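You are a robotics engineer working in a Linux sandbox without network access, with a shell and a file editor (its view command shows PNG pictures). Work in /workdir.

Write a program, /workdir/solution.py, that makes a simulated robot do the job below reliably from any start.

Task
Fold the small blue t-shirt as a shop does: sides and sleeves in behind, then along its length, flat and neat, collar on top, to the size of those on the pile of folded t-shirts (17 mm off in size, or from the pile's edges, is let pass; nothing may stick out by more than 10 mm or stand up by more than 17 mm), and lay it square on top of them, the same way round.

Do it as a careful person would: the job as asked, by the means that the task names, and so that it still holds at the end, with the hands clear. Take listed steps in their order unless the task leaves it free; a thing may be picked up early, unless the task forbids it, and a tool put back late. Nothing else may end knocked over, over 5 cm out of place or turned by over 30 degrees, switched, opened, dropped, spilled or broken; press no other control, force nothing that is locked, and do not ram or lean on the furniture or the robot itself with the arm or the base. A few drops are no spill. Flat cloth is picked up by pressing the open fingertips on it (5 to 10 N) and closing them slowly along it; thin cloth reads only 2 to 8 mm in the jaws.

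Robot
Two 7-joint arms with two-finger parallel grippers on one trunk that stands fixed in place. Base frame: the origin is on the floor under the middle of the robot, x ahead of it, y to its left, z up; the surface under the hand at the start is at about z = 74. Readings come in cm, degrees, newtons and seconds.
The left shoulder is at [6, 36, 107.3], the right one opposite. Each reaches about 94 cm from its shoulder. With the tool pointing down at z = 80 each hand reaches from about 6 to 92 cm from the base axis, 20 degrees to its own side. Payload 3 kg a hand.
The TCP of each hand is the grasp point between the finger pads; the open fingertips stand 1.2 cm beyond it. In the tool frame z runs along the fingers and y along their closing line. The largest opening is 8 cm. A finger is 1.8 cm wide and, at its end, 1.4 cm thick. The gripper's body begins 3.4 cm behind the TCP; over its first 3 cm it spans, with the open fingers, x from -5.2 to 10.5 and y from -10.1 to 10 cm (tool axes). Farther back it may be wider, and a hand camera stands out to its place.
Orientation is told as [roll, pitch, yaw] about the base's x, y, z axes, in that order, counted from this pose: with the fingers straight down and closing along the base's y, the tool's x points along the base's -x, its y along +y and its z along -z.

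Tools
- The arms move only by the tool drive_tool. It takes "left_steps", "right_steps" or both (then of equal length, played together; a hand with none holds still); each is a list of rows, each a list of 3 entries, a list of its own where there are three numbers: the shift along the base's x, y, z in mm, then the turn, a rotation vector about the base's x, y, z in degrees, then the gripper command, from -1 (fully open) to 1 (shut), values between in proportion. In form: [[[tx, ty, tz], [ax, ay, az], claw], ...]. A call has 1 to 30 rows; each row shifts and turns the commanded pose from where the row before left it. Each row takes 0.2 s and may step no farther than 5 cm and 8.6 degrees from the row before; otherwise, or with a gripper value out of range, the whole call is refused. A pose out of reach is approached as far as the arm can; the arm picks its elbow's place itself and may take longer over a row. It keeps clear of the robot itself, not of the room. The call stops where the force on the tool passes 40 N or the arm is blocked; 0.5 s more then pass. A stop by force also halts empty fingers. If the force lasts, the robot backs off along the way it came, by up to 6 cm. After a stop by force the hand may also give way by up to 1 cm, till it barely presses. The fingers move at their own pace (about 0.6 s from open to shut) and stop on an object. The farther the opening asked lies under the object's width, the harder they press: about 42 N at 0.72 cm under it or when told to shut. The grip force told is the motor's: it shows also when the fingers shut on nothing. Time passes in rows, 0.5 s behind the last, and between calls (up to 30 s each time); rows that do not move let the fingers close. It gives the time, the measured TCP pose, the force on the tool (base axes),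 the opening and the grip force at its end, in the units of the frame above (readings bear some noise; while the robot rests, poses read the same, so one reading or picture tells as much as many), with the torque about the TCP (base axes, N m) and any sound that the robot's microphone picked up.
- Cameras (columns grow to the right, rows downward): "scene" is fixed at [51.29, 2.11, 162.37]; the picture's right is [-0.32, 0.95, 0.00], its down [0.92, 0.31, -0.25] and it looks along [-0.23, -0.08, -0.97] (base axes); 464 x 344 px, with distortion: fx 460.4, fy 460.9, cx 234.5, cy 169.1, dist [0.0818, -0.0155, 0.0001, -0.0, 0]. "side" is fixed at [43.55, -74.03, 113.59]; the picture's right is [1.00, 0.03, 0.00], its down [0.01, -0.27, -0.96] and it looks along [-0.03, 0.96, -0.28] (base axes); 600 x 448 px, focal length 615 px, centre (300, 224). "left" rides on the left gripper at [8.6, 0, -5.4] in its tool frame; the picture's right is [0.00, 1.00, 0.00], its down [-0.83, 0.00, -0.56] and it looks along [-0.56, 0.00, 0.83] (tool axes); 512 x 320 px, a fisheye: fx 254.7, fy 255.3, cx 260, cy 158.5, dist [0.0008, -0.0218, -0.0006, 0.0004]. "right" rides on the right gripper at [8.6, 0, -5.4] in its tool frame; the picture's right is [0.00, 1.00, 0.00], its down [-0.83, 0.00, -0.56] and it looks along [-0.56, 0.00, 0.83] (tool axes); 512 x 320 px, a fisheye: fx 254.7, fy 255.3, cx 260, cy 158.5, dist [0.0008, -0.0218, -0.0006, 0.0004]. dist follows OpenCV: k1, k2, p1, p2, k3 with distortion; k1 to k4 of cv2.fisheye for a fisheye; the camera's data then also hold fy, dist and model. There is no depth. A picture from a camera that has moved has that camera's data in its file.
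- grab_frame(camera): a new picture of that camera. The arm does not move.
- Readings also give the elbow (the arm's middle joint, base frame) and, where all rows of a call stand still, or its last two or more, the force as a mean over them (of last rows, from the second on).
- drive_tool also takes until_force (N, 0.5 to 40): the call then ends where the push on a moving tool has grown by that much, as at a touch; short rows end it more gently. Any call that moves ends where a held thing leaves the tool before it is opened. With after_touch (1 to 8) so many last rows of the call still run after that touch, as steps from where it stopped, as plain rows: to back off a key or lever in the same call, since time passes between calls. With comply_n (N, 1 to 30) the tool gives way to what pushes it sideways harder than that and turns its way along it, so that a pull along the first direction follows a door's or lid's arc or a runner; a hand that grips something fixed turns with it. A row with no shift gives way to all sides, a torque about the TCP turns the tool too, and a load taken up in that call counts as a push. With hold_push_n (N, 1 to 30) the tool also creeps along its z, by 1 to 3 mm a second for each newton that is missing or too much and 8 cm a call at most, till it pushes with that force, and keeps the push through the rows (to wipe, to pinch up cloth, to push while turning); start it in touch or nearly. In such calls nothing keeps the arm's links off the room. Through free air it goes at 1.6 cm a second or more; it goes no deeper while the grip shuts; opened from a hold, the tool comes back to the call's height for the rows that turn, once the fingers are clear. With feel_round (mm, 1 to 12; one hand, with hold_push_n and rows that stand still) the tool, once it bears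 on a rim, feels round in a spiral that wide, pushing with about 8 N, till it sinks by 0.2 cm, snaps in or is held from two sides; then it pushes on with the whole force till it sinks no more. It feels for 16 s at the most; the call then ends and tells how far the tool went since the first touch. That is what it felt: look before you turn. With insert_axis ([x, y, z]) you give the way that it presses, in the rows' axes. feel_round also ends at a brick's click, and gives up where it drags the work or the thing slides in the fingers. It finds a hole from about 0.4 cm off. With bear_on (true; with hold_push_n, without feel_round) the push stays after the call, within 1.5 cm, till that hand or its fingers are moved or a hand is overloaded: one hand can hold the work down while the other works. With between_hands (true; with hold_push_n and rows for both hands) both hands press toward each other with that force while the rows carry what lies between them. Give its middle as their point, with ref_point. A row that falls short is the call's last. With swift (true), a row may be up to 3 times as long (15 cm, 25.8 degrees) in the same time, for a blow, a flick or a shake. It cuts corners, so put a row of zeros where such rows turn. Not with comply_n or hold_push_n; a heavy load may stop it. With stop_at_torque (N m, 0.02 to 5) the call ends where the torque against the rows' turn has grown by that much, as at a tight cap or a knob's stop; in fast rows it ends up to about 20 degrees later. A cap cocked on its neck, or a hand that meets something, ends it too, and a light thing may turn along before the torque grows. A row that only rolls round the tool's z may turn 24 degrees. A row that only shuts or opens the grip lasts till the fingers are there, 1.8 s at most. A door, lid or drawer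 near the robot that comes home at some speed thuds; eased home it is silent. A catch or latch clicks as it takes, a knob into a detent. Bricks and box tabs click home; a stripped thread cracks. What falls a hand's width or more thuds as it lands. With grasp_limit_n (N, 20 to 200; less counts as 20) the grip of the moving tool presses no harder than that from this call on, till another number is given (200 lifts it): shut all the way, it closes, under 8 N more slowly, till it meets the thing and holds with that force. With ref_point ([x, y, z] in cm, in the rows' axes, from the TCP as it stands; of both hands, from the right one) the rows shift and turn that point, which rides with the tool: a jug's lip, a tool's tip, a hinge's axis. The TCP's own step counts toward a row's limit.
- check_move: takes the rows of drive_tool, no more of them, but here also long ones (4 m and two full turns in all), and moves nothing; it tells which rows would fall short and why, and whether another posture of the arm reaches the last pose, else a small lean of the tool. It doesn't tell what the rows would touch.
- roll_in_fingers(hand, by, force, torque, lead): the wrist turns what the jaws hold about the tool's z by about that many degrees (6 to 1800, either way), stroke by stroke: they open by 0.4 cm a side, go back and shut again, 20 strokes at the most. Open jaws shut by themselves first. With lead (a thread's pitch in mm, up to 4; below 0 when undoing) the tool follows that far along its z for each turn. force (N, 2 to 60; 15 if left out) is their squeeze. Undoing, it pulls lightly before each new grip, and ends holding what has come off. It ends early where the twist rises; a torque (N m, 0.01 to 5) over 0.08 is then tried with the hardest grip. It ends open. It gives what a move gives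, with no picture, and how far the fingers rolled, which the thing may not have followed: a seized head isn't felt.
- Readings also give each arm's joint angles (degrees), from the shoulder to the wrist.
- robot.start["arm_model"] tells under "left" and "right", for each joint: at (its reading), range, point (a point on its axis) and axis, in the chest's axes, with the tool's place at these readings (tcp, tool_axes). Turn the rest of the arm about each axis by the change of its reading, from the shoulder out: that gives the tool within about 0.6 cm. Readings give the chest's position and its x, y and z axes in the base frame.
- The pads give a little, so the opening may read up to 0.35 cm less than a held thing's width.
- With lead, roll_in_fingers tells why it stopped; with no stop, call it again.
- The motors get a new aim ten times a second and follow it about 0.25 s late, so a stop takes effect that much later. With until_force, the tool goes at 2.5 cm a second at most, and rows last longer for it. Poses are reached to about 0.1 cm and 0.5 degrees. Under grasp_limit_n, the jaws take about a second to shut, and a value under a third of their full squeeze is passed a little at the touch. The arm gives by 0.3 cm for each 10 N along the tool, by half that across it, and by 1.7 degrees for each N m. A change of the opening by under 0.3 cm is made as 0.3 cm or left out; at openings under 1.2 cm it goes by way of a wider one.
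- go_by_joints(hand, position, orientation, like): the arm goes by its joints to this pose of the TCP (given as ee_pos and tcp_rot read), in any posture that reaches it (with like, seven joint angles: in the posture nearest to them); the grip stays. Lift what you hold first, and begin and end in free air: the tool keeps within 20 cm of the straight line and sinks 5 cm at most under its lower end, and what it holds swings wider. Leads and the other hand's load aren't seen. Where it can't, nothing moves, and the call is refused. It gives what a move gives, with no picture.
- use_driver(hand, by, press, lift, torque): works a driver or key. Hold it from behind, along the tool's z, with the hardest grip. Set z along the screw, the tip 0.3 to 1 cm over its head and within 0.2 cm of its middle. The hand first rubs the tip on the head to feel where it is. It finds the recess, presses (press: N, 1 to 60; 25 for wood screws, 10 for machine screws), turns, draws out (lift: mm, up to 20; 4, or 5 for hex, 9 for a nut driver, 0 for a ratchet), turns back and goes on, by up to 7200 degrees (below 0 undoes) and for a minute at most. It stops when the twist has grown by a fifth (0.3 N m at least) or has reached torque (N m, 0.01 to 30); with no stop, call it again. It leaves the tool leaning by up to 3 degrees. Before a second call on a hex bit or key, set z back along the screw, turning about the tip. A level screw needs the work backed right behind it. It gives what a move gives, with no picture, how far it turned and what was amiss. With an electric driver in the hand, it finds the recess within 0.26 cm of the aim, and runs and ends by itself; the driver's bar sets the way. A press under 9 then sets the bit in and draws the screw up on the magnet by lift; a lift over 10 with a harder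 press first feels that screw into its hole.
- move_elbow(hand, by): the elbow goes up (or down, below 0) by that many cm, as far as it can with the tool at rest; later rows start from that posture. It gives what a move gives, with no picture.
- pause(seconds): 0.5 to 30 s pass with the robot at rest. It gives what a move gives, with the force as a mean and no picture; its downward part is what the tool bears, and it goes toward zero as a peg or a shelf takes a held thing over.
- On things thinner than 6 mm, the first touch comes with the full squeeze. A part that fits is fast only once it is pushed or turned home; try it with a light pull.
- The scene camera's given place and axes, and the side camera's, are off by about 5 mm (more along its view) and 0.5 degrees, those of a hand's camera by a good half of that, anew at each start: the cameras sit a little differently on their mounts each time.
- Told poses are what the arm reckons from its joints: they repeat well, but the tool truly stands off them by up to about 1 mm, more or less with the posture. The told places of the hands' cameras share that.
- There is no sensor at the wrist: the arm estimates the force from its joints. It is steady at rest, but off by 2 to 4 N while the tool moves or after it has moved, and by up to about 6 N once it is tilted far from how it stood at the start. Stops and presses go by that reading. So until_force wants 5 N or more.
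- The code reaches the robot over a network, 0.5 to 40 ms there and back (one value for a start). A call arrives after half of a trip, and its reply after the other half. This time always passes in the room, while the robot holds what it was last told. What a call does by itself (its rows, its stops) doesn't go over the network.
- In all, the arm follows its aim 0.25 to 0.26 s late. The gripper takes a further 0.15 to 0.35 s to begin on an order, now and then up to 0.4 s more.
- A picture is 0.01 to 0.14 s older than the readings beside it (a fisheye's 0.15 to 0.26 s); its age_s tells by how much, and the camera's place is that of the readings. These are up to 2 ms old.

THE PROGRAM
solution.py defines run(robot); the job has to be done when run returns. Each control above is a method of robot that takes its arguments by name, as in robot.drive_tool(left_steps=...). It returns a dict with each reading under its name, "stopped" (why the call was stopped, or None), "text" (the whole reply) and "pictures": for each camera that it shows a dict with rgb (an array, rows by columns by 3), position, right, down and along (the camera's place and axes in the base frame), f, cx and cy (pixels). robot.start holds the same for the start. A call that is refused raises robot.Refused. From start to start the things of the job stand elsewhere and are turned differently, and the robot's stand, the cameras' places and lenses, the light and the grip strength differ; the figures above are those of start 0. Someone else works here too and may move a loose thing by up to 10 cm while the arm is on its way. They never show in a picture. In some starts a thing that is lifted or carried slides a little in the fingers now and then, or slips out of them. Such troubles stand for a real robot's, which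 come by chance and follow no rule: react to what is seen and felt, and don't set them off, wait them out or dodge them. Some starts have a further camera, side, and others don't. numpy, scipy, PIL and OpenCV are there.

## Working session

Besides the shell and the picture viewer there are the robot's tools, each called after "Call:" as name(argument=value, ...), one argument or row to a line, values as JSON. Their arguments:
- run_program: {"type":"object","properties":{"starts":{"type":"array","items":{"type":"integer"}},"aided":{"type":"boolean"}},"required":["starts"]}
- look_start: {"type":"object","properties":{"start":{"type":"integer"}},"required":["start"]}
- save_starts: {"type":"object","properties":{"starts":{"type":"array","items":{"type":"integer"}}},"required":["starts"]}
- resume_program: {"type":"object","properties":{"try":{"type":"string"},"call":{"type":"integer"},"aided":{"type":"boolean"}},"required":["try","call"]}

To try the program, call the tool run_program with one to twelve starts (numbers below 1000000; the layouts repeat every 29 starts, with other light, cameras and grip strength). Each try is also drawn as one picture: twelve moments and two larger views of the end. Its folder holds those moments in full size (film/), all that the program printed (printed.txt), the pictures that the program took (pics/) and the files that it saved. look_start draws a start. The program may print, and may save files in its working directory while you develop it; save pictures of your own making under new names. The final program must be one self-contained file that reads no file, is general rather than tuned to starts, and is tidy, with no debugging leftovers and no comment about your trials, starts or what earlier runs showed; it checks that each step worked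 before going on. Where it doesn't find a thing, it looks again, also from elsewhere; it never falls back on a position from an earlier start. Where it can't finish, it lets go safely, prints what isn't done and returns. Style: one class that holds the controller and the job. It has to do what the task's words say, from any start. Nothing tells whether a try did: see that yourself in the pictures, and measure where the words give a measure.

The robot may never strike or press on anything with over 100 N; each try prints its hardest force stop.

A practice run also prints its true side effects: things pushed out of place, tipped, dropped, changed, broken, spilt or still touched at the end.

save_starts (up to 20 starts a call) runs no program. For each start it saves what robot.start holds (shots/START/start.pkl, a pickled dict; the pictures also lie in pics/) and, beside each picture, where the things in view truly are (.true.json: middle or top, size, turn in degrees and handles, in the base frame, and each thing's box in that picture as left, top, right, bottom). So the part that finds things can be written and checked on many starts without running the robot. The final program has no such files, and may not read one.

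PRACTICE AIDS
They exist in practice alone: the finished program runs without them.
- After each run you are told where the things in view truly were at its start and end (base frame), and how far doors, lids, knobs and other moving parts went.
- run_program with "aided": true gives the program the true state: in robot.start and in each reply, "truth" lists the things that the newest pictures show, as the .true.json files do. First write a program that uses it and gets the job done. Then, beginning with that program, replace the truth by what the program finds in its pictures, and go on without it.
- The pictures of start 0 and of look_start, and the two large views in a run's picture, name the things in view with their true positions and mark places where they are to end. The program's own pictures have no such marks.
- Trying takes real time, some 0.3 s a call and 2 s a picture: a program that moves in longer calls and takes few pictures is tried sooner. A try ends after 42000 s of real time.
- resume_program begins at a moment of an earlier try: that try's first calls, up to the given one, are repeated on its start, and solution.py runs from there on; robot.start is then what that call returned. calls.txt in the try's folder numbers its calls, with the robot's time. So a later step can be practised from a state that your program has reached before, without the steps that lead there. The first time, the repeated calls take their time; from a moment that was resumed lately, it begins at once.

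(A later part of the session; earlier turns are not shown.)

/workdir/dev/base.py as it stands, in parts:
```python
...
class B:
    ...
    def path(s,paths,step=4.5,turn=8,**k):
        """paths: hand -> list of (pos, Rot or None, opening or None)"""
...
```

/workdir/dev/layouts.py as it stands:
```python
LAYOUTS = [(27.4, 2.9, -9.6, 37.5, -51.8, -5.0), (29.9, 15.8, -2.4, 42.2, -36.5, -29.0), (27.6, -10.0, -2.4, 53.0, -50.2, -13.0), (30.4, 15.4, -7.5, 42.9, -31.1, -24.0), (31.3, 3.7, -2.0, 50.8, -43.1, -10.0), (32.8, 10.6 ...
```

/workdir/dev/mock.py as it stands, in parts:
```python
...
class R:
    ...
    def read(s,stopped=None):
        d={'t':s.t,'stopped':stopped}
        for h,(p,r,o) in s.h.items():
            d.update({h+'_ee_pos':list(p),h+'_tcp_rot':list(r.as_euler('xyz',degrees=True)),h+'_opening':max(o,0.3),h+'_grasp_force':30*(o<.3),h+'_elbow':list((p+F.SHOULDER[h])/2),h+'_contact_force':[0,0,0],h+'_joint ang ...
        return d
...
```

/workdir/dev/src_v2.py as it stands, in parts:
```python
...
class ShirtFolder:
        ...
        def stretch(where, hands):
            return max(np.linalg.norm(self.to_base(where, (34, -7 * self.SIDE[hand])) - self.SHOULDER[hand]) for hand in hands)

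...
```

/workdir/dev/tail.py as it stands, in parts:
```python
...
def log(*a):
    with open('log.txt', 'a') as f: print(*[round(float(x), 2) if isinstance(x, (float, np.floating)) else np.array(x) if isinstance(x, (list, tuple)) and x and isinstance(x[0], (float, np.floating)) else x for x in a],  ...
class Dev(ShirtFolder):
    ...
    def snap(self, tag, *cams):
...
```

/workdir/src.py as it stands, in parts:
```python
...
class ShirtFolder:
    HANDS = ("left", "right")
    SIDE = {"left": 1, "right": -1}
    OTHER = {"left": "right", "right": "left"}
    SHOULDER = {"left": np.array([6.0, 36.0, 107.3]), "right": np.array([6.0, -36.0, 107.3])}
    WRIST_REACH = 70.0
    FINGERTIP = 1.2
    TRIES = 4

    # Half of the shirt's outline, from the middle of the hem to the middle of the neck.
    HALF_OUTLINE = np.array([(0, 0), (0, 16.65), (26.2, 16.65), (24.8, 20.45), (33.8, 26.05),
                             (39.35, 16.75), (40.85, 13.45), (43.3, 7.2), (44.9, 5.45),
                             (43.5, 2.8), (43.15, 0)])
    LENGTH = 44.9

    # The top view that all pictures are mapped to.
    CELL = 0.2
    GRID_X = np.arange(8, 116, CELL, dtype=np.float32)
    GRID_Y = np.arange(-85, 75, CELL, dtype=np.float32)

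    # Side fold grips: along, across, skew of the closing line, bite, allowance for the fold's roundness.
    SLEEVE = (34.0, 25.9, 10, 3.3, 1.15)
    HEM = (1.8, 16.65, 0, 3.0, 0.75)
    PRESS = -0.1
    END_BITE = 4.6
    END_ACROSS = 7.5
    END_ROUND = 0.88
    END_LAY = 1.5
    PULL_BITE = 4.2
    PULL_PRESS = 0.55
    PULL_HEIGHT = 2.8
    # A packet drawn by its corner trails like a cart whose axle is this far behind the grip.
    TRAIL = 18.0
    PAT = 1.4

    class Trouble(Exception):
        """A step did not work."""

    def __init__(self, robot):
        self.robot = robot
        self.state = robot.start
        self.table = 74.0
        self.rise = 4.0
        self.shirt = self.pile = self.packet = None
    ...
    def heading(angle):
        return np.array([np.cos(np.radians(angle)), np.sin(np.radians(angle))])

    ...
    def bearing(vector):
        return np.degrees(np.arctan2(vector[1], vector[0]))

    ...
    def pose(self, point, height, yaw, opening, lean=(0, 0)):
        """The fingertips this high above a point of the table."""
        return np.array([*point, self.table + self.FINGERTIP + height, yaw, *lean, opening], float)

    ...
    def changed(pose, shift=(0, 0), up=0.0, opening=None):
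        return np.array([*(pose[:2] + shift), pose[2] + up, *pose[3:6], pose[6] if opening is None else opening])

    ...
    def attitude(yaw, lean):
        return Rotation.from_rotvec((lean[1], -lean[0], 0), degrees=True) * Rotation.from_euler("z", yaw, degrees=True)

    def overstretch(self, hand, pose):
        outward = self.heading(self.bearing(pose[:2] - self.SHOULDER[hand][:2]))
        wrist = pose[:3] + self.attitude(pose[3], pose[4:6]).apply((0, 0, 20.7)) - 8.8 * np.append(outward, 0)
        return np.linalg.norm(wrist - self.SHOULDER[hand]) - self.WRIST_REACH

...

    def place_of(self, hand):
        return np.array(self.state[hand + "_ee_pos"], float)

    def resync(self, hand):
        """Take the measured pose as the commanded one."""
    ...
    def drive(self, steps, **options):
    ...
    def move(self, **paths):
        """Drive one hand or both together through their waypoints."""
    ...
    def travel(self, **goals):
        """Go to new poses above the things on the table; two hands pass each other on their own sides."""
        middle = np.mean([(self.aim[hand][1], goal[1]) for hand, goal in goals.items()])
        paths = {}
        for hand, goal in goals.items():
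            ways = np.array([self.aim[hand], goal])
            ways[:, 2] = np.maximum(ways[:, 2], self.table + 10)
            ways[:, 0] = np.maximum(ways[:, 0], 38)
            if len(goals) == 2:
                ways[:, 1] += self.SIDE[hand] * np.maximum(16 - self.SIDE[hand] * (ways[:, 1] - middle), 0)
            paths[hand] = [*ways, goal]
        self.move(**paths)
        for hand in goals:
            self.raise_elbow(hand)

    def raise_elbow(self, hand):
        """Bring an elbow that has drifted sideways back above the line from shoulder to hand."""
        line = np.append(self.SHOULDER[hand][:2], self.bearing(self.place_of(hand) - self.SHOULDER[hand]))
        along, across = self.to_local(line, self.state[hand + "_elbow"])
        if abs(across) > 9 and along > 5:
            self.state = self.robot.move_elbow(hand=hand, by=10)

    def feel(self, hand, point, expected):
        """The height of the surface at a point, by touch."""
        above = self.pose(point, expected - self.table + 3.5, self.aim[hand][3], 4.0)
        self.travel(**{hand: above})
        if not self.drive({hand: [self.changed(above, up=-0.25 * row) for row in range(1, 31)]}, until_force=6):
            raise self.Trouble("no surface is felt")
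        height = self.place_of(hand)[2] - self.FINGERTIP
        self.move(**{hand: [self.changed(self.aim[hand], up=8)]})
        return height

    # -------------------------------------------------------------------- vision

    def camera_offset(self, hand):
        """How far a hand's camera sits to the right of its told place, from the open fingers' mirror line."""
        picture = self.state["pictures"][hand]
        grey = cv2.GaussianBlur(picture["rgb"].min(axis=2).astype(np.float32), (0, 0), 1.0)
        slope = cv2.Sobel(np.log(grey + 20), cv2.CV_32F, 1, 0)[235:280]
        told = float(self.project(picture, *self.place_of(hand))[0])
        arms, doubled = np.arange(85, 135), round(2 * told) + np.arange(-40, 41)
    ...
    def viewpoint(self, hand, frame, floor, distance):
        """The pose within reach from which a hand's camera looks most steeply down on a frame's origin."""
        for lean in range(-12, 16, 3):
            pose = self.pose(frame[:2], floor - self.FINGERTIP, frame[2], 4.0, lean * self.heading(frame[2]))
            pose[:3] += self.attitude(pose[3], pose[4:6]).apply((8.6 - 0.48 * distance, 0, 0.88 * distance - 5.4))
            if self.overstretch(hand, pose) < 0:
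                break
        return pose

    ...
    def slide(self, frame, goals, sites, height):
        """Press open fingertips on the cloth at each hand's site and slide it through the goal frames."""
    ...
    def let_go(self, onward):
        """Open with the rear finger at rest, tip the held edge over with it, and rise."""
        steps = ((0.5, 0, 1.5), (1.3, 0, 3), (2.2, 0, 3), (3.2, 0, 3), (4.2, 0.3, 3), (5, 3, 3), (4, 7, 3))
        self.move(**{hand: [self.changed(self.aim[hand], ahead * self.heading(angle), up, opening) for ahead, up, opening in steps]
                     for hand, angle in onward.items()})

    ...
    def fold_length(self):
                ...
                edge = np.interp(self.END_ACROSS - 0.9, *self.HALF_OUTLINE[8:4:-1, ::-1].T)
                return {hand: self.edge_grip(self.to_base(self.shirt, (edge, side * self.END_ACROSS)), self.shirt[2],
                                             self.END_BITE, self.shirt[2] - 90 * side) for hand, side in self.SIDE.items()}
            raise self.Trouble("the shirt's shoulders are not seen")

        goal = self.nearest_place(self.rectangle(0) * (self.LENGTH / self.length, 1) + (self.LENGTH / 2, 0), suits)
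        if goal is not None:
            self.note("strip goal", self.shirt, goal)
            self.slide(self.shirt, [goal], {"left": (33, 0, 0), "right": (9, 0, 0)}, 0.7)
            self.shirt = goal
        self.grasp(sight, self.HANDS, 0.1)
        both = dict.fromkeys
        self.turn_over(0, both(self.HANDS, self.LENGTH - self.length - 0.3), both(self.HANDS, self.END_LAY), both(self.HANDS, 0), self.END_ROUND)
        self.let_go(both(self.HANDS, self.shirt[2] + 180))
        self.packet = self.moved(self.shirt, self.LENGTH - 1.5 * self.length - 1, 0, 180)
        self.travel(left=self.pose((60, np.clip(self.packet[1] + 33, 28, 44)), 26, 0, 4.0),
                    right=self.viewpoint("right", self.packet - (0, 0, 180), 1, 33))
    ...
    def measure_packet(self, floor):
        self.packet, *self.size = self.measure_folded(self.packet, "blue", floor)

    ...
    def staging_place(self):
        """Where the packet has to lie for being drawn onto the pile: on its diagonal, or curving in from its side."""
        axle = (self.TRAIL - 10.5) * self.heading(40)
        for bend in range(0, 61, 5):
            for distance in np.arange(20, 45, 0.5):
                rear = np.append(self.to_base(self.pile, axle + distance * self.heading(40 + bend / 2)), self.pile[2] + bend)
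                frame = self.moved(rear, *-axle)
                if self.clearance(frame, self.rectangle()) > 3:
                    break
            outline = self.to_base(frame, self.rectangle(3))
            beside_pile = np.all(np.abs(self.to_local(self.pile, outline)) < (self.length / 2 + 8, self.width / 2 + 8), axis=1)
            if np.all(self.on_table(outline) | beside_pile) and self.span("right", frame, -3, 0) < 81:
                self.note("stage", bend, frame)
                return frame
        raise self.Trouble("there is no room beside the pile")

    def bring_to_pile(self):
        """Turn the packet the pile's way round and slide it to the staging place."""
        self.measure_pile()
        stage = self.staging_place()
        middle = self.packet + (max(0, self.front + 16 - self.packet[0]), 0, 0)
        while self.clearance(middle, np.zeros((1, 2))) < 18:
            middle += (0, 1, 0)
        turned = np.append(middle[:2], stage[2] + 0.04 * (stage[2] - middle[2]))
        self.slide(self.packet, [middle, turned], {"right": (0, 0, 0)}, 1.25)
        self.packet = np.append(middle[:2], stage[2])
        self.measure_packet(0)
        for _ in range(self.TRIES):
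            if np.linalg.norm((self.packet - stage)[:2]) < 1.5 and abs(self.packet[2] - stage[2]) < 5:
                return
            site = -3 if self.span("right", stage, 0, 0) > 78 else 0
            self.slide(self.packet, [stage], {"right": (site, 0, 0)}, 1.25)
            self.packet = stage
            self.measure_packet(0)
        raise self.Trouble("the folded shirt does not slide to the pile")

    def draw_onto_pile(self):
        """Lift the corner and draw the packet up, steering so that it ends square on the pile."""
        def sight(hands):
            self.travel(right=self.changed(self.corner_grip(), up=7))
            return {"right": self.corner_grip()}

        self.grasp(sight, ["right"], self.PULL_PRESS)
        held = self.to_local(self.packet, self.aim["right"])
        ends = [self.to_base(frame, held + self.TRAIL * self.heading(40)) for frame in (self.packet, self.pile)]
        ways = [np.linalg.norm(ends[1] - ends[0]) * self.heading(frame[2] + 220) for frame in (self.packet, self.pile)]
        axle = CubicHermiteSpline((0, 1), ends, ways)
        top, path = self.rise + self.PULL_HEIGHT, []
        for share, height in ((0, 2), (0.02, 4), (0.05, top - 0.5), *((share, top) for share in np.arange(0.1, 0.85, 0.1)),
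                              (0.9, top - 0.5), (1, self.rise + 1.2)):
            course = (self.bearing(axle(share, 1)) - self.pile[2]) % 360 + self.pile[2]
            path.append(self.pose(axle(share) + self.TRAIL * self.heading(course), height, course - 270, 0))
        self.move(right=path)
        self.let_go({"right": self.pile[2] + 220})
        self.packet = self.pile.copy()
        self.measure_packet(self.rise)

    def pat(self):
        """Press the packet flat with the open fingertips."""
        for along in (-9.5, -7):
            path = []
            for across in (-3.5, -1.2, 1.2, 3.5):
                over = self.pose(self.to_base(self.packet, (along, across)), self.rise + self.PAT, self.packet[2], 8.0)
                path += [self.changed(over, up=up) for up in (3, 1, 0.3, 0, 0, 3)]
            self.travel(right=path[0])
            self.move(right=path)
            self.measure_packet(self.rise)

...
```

View /tmp/m.png

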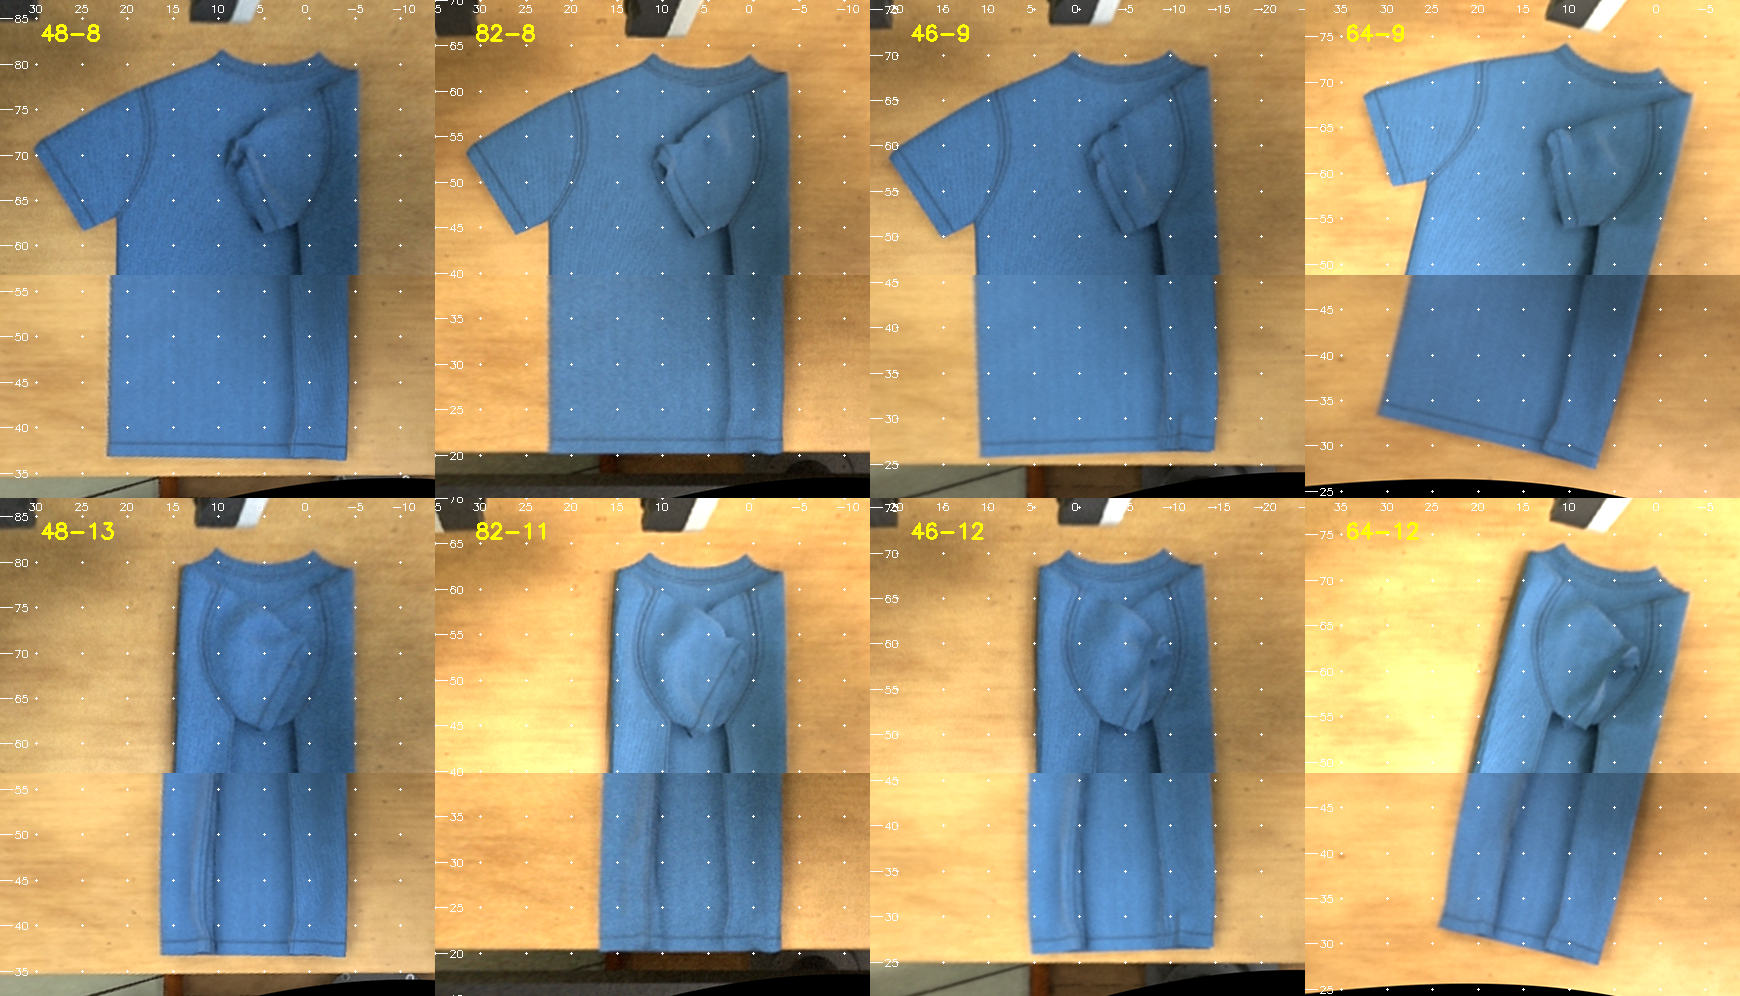

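```bash
cd /workdir && for s in 71 65 48 82 64 46; do echo == $s; awk '/^strip \[/{n++} n>=2' runs/012_start$s/log.txt | grep -v 'Tblue\|Tred' | grep -m5 '^    J' | cut -c1-170; awk '/^strip \[/{n++} n>=2{exit} /^    J/{l=$0} END{print "before",l}' runs/012_start$s/log.txt | cut -c1-170; done; grep -n 'drive_tool\|grab' runs/012_start82/calls.txt | sed -n '72,86p'; grep -A22 '^STOP' runs/012_start60/log.txt | tail -8; cat runs/012_start60/printed.txt | tail -5; ls runs/012_start60 | tail -8
```

```text
== 71
    J [37.59, 35.89, 115.6] [-7.9, 62.8, 32.6, 77.1, -35.9, 53.7, -59.4] [35.51, -22.21, 109.58] [22.3, 71.6, 11.1, 50.5, -9.4, 61.0, -57.0]
    J [37.11, 37.1, 117.39] [-10.7, 59.7, 34.2, 84.6, -38.2, 50.5, -56.3] [35.09, -22.39, 113.31] [22.2, 65.1, 10.9, 63.0, -10.1, 55.0, -54.7]
    J [24.59, 35.1, 134.09] [-8.4, 21.1, 26.2, 154.8, -56.9, 10.7, -19.9] [22.6, -21.79, 131.59] [35.7, 27.6, 12.6, 136.0, -19.3, 17.9, -22.5]
    J [8.6, 28.52, 139.0] [-29.6, -7.5, 70.7, 167.7, 25.8, 16.0, -76.7] [17.09, -25.3, 136.1] [33.5, 14.0, 19.9, 142.8, -11.6, 24.4, -24.4]
    J [15.71, 39.8, 138.29] [-63.4, 6.0, 57.1, 123.9, -6.4, 53.0, -2.7] [16.99, -25.6, 136.19] [34.3, 13.3, 17.1, 112.1, 6.2, 62.6, 50.5]
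before     J [23.69, 40.9, 134.29] [-35.6, 23.1, 50.4, 116.6, -22.8, 50.5, -65.5] [24.6, -29.19, 133.29] [13.5, 23.1, 15.6, 106.1, -7.5, 52.0, -54.8]
== 65
    J [37.69, 33.0, 114.81] [-1.4, 63.6, 26.9, 71.6, -28.9, 54.2, -57.8] [36.41, -24.1, 107.29] [15.7, 76.4, 22.8, 44.3, -21.7, 64.2, -59.8]
    J [37.11, 33.72, 116.91] [-2.7, 59.7, 27.0, 79.5, -29.5, 50.6, -55.7] [36.5, -25.01, 111.3] [14.2, 69.4, 22.3, 57.8, -22.9, 59.1, -56.2]
    J [24.59, 31.61, 133.81] [3.8, 21.8, 22.7, 151.8, -45.2, 11.2, -18.7] [25.11, -26.4, 132.0] [18.3, 27.1, 22.5, 140.1, -35.2, 17.4, -19.3]
    J [13.31, 31.1, 138.8] [-19.7, 1.8, 58.7, 163.0, -4.4, 16.0, -45.2] [18.1, -28.88, 136.79] [9.5, 12.2, 37.3, 148.8, -19.2, 22.5, -27.7]
    J [15.81, 37.79, 138.39] [-44.5, 4.1, 42.5, 124.4, -3.4, 52.8, -0.4] [17.0, -28.71, 137.19] [11.6, 10.5, 36.9, 117.9, 2.7, 61.9, 45.2]
before     J [23.9, 38.0, 134.5] [-23.5, 21.1, 40.1, 115.2, -17.7, 49.7, -61.2] [27.19, -32.71, 131.89] [-2.7, 27.8, 31.0, 102.7, -17.4, 54.0, -56.9]
== 48
    J [38.19, 30.59, 106.89] [-1.0, 80.5, 46.3, 47.8, -48.8, 69.1, -56.8] [36.58, -24.7, 106.1] [16.9, 77.8, 13.0, 39.3, -10.5, 65.7, -64.5]
    J [38.51, 33.6, 109.41] [-6.7, 76.3, 48.3, 60.7, -52.2, 65.7, -51.7] [36.6, -25.1, 111.0] [16.5, 69.2, 12.3, 55.3, -11.9, 59.2, -61.7]
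    J [29.98, 40.9, 128.9] [-27.1, 38.5, 52.4, 142.0, -69.8, 31.7, -6.1] [23.51, -25.6, 132.8] [25.2, 24.2, 13.6, 141.7, -20.8, 15.5, -31.3]
    J [23.29, 42.1, 134.29] [-45.2, 27.6, 75.3, 152.0, -55.3, 33.0, -12.3] [16.5, -28.52, 137.32] [20.6, 9.1, 23.6, 149.6, -9.5, 22.2, -36.2]
    J [16.61, 50.91, 134.41] [-81.5, 30.6, 88.2, 122.9, -35.5, 60.8, 25.5] [16.5, -28.52, 137.32] [21.5, 9.0, 22.3, 118.0, 5.7, 62.4, 41.9]
before     J [26.49, 35.7, 132.69] [-10.9, 25.7, 30.4, 105.9, -15.8, 52.6, -64.0]
== 82
    J [35.71, 33.4, 120.71] [-1.4, 52.1, 23.5, 92.7, -25.5, 43.9, -52.4] [35.4, -24.7, 116.02] [17.1, 60.4, 15.5, 73.1, -15.7, 51.3, -58.8]
    J [34.91, 33.6, 122.19] [-1.7, 49.2, 23.6, 98.6, -26.0, 40.9, -50.7] [34.82, -25.01, 118.2] [16.8, 56.4, 15.6, 80.9, -16.2, 47.6, -57.1]
    J [21.99, 28.79, 134.81] [15.9, 18.3, 18.1, 157.9, -47.3, 7.3, -5.8] [21.39, -24.7, 133.8] [30.1, 21.3, 14.4, 149.9, -30.0, 10.5, -21.2]
    J [7.89, 29.21, 139.23] [-0.7, -5.2, 55.7, 168.2, 16.5, 15.5, -47.0] [13.1, -28.6, 138.3] [20.7, 4.2, 32.6, 158.6, -7.2, 17.8, -34.2]
    J [15.6, 36.79, 138.5] [-27.8, 2.8, 27.1, 124.9, -1.2, 52.6, -0.3] [11.29, -29.48, 138.92] [18.9, 0.2, 32.1, 128.6, 9.6, 59.8, 41.3]
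before     J [18.29, 34.8, 137.49] [-16.5, 8.5, 34.0, 128.8, -6.8, 44.6, -64.6] [21.92, -31.3, 135.49] [6.1, 16.3, 21.1, 117.0, -7.9, 47.6, -61.8]
== 64
    J [37.6, 30.1, 112.91] [4.3, 66.9, 25.2, 64.0, -27.6, 58.0, -75.3] [35.69, -25.49, 116.09] [16.2, 60.1, 12.8, 73.2, -11.9, 50.1, -42.2]
    J [37.21, 31.5, 115.72] [1.8, 61.7, 25.5, 74.5, -28.2, 52.7, -73.4] [35.1, -25.4, 117.8] [16.6, 57.0, 13.0, 79.2, -12.0, 47.5, -40.5]
    J [24.09, 34.59, 134.5] [-2.9, 19.4, 16.4, 155.5, -41.7, 7.6, -52.9] [23.12, -20.41, 130.31] [36.9, 30.9, 15.4, 130.0, -21.4, 21.1, -2.6]
    J [11.4, 31.3, 139.2] [-25.0, -3.9, 52.4, 167.5, 13.0, 15.1, -92.1] [18.61, -23.0, 134.51] [36.4, 19.6, 21.2, 134.5, -15.4, 28.0, -2.6]
    J [15.9, 38.7, 138.31] [-42.8, 4.2, 34.8, 123.6, -3.1, 52.9, -6.1] [18.32, -24.3, 135.21] [35.3, 17.0, 17.3, 107.6, 7.0, 60.6, 65.4]
before     J [26.09, 37.7, 133.0] [-18.9, 25.4, 36.1, 108.2, -18.2, 52.4, -81.3]
== 46
    J [35.6, 27.3, 118.0] [11.4, 57.0, 18.5, 81.0, -19.3, 47.9, -52.2] [35.01, -27.9, 119.9] [12.8, 52.8, 10.5, 86.8, -11.0, 44.3, -64.8]
    J [35.0, 27.58, 119.71] [11.1, 53.6, 18.8, 87.6, -19.4, 44.8, -50.5] [34.2, -28.11, 121.8] [12.7, 49.3, 10.7, 93.7, -11.3, 40.5, -63.8]
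    J [21.69, 24.7, 133.59] [28.4, 22.0, 17.3, 149.5, -34.6, 11.1, -9.1] [20.2, -26.91, 135.32] [29.8, 16.5, 5.9, 160.5, -31.9, 3.4, -25.2]
    J [13.5, 28.3, 138.12] [17.4, 5.5, 38.1, 157.5, -10.1, 18.6, -22.8] [8.39, -30.39, 139.39] [17.9, -5.2, 33.5, 170.0, 11.3, 14.4, -52.0]
    J [16.09, 35.2, 138.41] [-9.6, 3.5, 17.3, 123.7, -1.4, 53.0, 8.6] [5.78, -31.8, 139.7] [14.4, -11.1, 30.1, 139.9, 15.3, 60.0, 32.3]
before     J [20.7, 32.08, 136.21] [2.7, 13.7, 22.9, 121.0, -7.4, 46.3, -59.2] [19.3, -32.8, 136.99] [5.2, 10.2, 13.7, 124.9, -3.6, 45.3, -69.9]
72:72 120.4 s drive_tool
73:73 120.4 s grab_frame
74:74 122.9 s drive_tool
75:75 124.9 s drive_tool
76:76 127.3 s drive_tool
77:77 127.4 s grab_frame
78:78 130.6 s drive_tool
79:79 130.6 s grab_frame
80:80 132.6 s drive_tool
81:81 134.9 s drive_tool
82:82 135.0 s grab_frame
83:83 137.1 s drive_tool
84:84 142.6 s drive_tool
85:85 144.6 s drive_tool
86:86 144.6 s grab_frame
right_joint angles: [18.6, 4.9, -5.8, 131.7, 0.8, 43.5, -68.4]
right_elbow: [16.62, -33.31, 138.11]
left joints allow 
EXC Traceback (most recent call last):
  File "solution.py", line 519, in grasp
    self.pinch({hand: grips[hand] for hand in free}, height - 0.07 * attempt)
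    ~~~~~~~~~~^^^^^^^^^^^^^^^^^^^^^^^^^^^^^^^^^^^^^^^^^^^^^^^^^^^^^^^^^^^^^^^
  File "solution.py", line 799, in pinch
EXC Trouble('stopped in row 1 (left hand): the arm was blocked; the commanded pose is now the measured one')
13end_side.png
calls.txt
film
film.png
log.txt
pics
printed.txt
solution.py
```

```bash
cd /workdir && python3 - <<'E'
s=open('src.py').read()
def rep(a,b,cnt=1):
    global s
    assert s.count(a)>=1,a
    s=s.replace(a,b)
old=s[s.index("    def overstretch("):s.index("    def place_of(")]
rep(old,'''    def stretch(self, hand, pose):
        """The distance of the wrist from the shoulder."""
        outward = self.heading(self.bearing(pose[:2] - self.SHOULDER[hand][:2]))
        wrist = pose[:3] + self.attitude(pose[3], pose[4:6]).apply((0, 0, 20.7)) - 8.8 * np.append(outward, 0)
        return np.linalg.norm(wrist - self.SHOULDER[hand])

    def command(self, hand, pose):
        """The TCP's place and attitude for a pose; the hand leans where the arm would be too straight or too bent."""
        stretch, (least, most) = self.stretch(hand, pose), self.WRIST_RANGE
        outward, ahead = self.heading(self.bearing(pose[:2] - self.SHOULDER[hand][:2])), self.heading(pose[3])
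        share = outward @ ahead
        extra = (ahead * np.clip(3.6 * max(stretch - most, 0) * share / (share ** 2 + 0.08), -15, 15)
                 - outward * np.clip(3 * (least - stretch), 0, 16))
        cosine, sine = self.heading(np.linalg.norm(extra))
        return pose[:3] + (0, 0, 0.9 * sine + self.FINGERTIP * (cosine - 1)), self.attitude(pose[3], pose[4:6] + extra)

''')
rep("    WRIST_REACH = 70.0\n","    WRIST_RANGE = (22.0, 69.0)\n")
rep("if self.overstretch(hand, pose) < 0:","if self.stretch(hand, pose) < self.WRIST_RANGE[1]:")
rep("""        for hand in goals:
            self.raise_elbow(hand)
""","""        for hand in goals:
            self.raise_elbow(hand)
""")
old=s[s.index("    def feel("):s.index("    # -------------------------------------------------------------------- vision")]
rep(old,'''    def feel(self, hand, point, expected):
        """The height of the surface at a point, by touch."""
        above = self.pose(point, expected - self.table + 2.5, self.aim[hand][3], 4.0)
        self.travel(**{hand: above})
        for rows in (12, 25):
            self.drive({hand: [self.aim[hand]] * rows}, hold_push_n=6)
            if self.state[hand + "_contact_force"][2] > 3:
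                break
        else:
            raise self.Trouble("no surface is felt")
        height = self.place_of(hand)[2] - self.FINGERTIP
        self.resync(hand)
        self.move(**{hand: [self.changed(self.aim[hand], up=8)]})
        self.resync(hand)
        return height

''')
rep("HEM = (1.8, 16.65, 0, 3.0, 0.75)","HEM = (1.8, 16.65, 0, 3.0, 0.3)")
rep("""(0, 0, 0)}, 1.25)""","""(0, 0, 0)}, 0.7)""")
rep("""(site, 0, 0)}, 1.25)""","""(site, 0, 0)}, 0.7)""")
rep("""(9, 0, 0)}, 0.7)""","""(9, 0, 0)}, 0.45)""")
rep("for bend in range(0, 61, 5):","for bend in range(self.BEND, 61, 5):")
rep("    PAT = 1.4\n","    PAT = 1.4\n    BEND = 0\n")
old=s[s.index("        top, path = self.rise + self.PULL_HEIGHT, []"):s.index("        self.move(right=path)\n        self.let_go({\"right\": self.pile")]
rep(old,'''        distance, path = np.linalg.norm(ways[0]), []
        for share in (0, 0.02, 0.05, *np.linspace(0.1, 1, 13)):
            height = min(2 + 110 * share, self.rise + self.PULL_HEIGHT, self.rise + 1.2 + self.DESCENT * distance * (1 - share))
            course = (self.bearing(axle(share, 1)) - self.pile[2]) % 360 + self.pile[2]
            path.append(self.pose(axle(share) + self.TRAIL * self.heading(course), height, course - 270, 0))
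''')
rep("        self.move(right=path)\n        self.let_go({\"right\": self.pile","        self.drag(path)\n        self.let_go({\"right\": self.pile")
rep("    def pat(self):","    def drag(self, path):\n        self.move(right=path)\n\n    def pat(self):")
rep("    BEND = 0\n","    BEND = 0\n    DESCENT = 0.7\n")
open('src.py','w').write(s)
E
cat > dev/xres.py <<'E'


class X(Dev):
    def camera_offset(s, h): return 0.0
    def look(s, *cams):
        return super().look(*cams)
    def peek(s, tag, *cams):
        s.snap(tag, *cams)
        for t in s.truth or []:
            if 'red t' in t['name']: log(tag, 'Tred', t['centre'], t['yaw'] + 90, 'tcp', s.place_of('right'))
    def drag(s, path):
        for a, b in ((0, 6), (6, 8), (8, 10), (10, 13), (13, 16)):
            s.move(right=path[a:b]); s.peek('drag', 'left')
def run(robot):
    d = X(robot); d.__dict__.update(PARAMS); log(PARAMS)
    try: go(d)
    except Exception as e: log('EXC', traceback.format_exc(limit=-4)); print('EXC', repr(e)[:150])
E
cat > dev/x4.py <<'E'
def go(s):
    s.table, s.rise, s.length, s.width = 74.0, 4.2, 22.9, 18.95
    s.pile = np.array([51.52, -38.56, 34.76]); s.packet = np.array([60.06, -6.62, 34.45]); s.size = (22.72, 20.12); s.bare[:] = True
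    s.aim['right'][3] = s.state['right_tcp_rot'][2]; s.resync('right')
    s.move(left=[s.pose((78, 30), 20, -60, 4.0), s.pose((76, 14), 14, -105, 4.0, 30 * s.heading(-105))])
    if s.BEND:
        stage = s.staging_place(); s.slide(s.packet, [stage], {'right': (0, 0, 0)}, 0.7); s.packet = stage; s.measure_packet(0)
    s.draw_onto_pile()
    s.snap('end', 'side')
E
echo "PARAMS=dict(PULL_HEIGHT=10)" > dev/par.py; python3 dev/mock.py 1 13 19 | grep gap; cat src.py dev/tail.py dev/xres.py dev/x4.py dev/par.py > solution.py
```

```text
1 t=14 cpu 1 far 40.0 58.9 near 35.4 27.6 gap 12.4 
13 t=14 cpu 1 far 39.4 54.4 near 35.1 24.5 gap 12.4 
19 t=14 cpu 1 far 44.7 60.6 near 43.5 47.3 gap 12.4 
Traceback (most recent call last):
  File "/workdir/src.py", line 766, in run
    self.survey()
    ~~~~~~~~~~~^^
  File "/workdir/src.py", line 565, in survey
    self.rise = self.feel("right", self.pile[:2], self.table + self.rise)
                ~~~~~~~~~^^^^^^^^^^^^^^^^^^^^^^^^^^^^^^^^^^^^^^^^^^^^^^^^
  File "/workdir/src.py", line 228, in feel
    raise self.Trouble("no surface is felt")
src.ShirtFolder.Trouble: no surface is felt
Traceback (most recent call last):
  File "/workdir/src.py", line 766, in run
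    self.survey()
    ~~~~~~~~~~~^^
  File "/workdir/src.py", line 565, in survey
    self.rise = self.feel("right", self.pile[:2], self.table + self.rise)
                ~~~~~~~~~^^^^^^^^^^^^^^^^^^^^^^^^^^^^^^^^^^^^^^^^^^^^^^^^
  File "/workdir/src.py", line 228, in feel
    raise self.Trouble("no surface is felt")
src.ShirtFolder.Trouble: no surface is felt
Traceback (most recent call last):
  File "/workdir/src.py", line 766, in run
    self.survey()
    ~~~~~~~~~~~^^
  File "/workdir/src.py", line 565, in survey
    self.rise = self.feel("right", self.pile[:2], self.table + self.rise)
                ~~~~~~~~~^^^^^^^^^^^^^^^^^^^^^^^^^^^^^^^^^^^^^^^^^^^^^^^^
  File "/workdir/src.py", line 228, in feel
    raise self.Trouble("no surface is felt")
src.ShirtFolder.Trouble: no surface is felt
```

```bash
cd /workdir && wc -l src.py && grep -n 'def ' src.py
```

```text
777 src.py
59:    def __init__(self, robot):
77:    def heading(angle):
81:    def bearing(vector):
84:    def to_base(self, frame, local):
88:    def to_local(self, frame, points):
92:    def moved(self, frame, along, across, turn=0):
96:    def trace(corners):
99:    def rectangle(self, margin=0.0):
103:    def clearance(self, frame, outline):
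108:    def span(self, hand, frame, along, across):
114:    def pose(self, point, height, yaw, opening, lean=(0, 0)):
119:    def changed(pose, shift=(0, 0), up=0.0, opening=None):
123:    def attitude(yaw, lean):
126:    def stretch(self, hand, pose):
132:    def command(self, hand, pose):
142:    def place_of(self, hand):
145:    def resync(self, hand):
154:    def rows_through(self, hand, begin, poses):
163:    def subdivide(self, begins, ends):
172:    def drive(self, steps, **options):
185:    def move(self, **paths):
197:    def travel(self, **goals):
212:    def raise_elbow(self, hand):
219:    def feel(self, hand, point, expected):
237:    def camera_offset(self, hand):
247:    def corrected(self, camera, picture):
251:    def look(self, *cameras):
254:    def viewpoint(self, hand, frame, floor, distance):
264:    def project(picture, x, y, z):
285:    def top_view(self, picture, colour, height):
304:    def map_table(self, pictures):
310:    def on_table(self, points):
314:    def cells(self, mask):
318:    def edge_points(self, view):
324:    def shirt_views(self, pictures):
327:    def shape(self):
337:    def outside(shape, local):
340:    def search(self, views):
355:    def fit(self, points, frame):
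365:    def nudge(self, points, site):
377:    def line(along, across):
381:    def square_up(self, points, frame, start, end):
392:    def contour(self, picture, colour, height):
400:    def box(self, points, heading):
410:    def collar_heading(self, points):
423:    def look_round(self):
430:    def locate_shirt(self, views=None):
440:    def inspect_shirt(self, far):
457:    def measure_folded(self, frame, colour, floor):
477:    def sighting(self, colour, height):
485:    def measure_pile(self):
491:    def slide(self, frame, goals, sites, height):
493:        def at(where, hand, above):
505:    def edge_grip(self, point, outward, bite, yaw):
509:    def pinch(self, grips, height):
520:    def holds(self, hand):
523:    def release(self, hands):
526:    def grasp(self, sight, hands, height):
538:    def turn_over(self, axis, creases, heights, twists, roundness):
550:    def let_go(self, onward):
558:    def survey(self):
574:    def nearest_place(self, outline, suits):
588:    def make_room(self):
590:        def suits(frame, margin):
607:    def fold_side(self, far):
612:        def grip(hand, frame):
616:        def sight(hands):
645:    def fold_length(self):
647:        def suits(frame, margin):
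652:        def sight(hands):
683:    def measure_packet(self, floor):
686:    def corner_grip(self):
691:    def staging_place(self):
707:    def bring_to_pile(self):
727:    def draw_onto_pile(self):
729:        def sight(hands):
748:    def drag(self, path):
751:    def pat(self):
762:    def note(self, *things):
765:    def run(self):
776:def run(robot):
```

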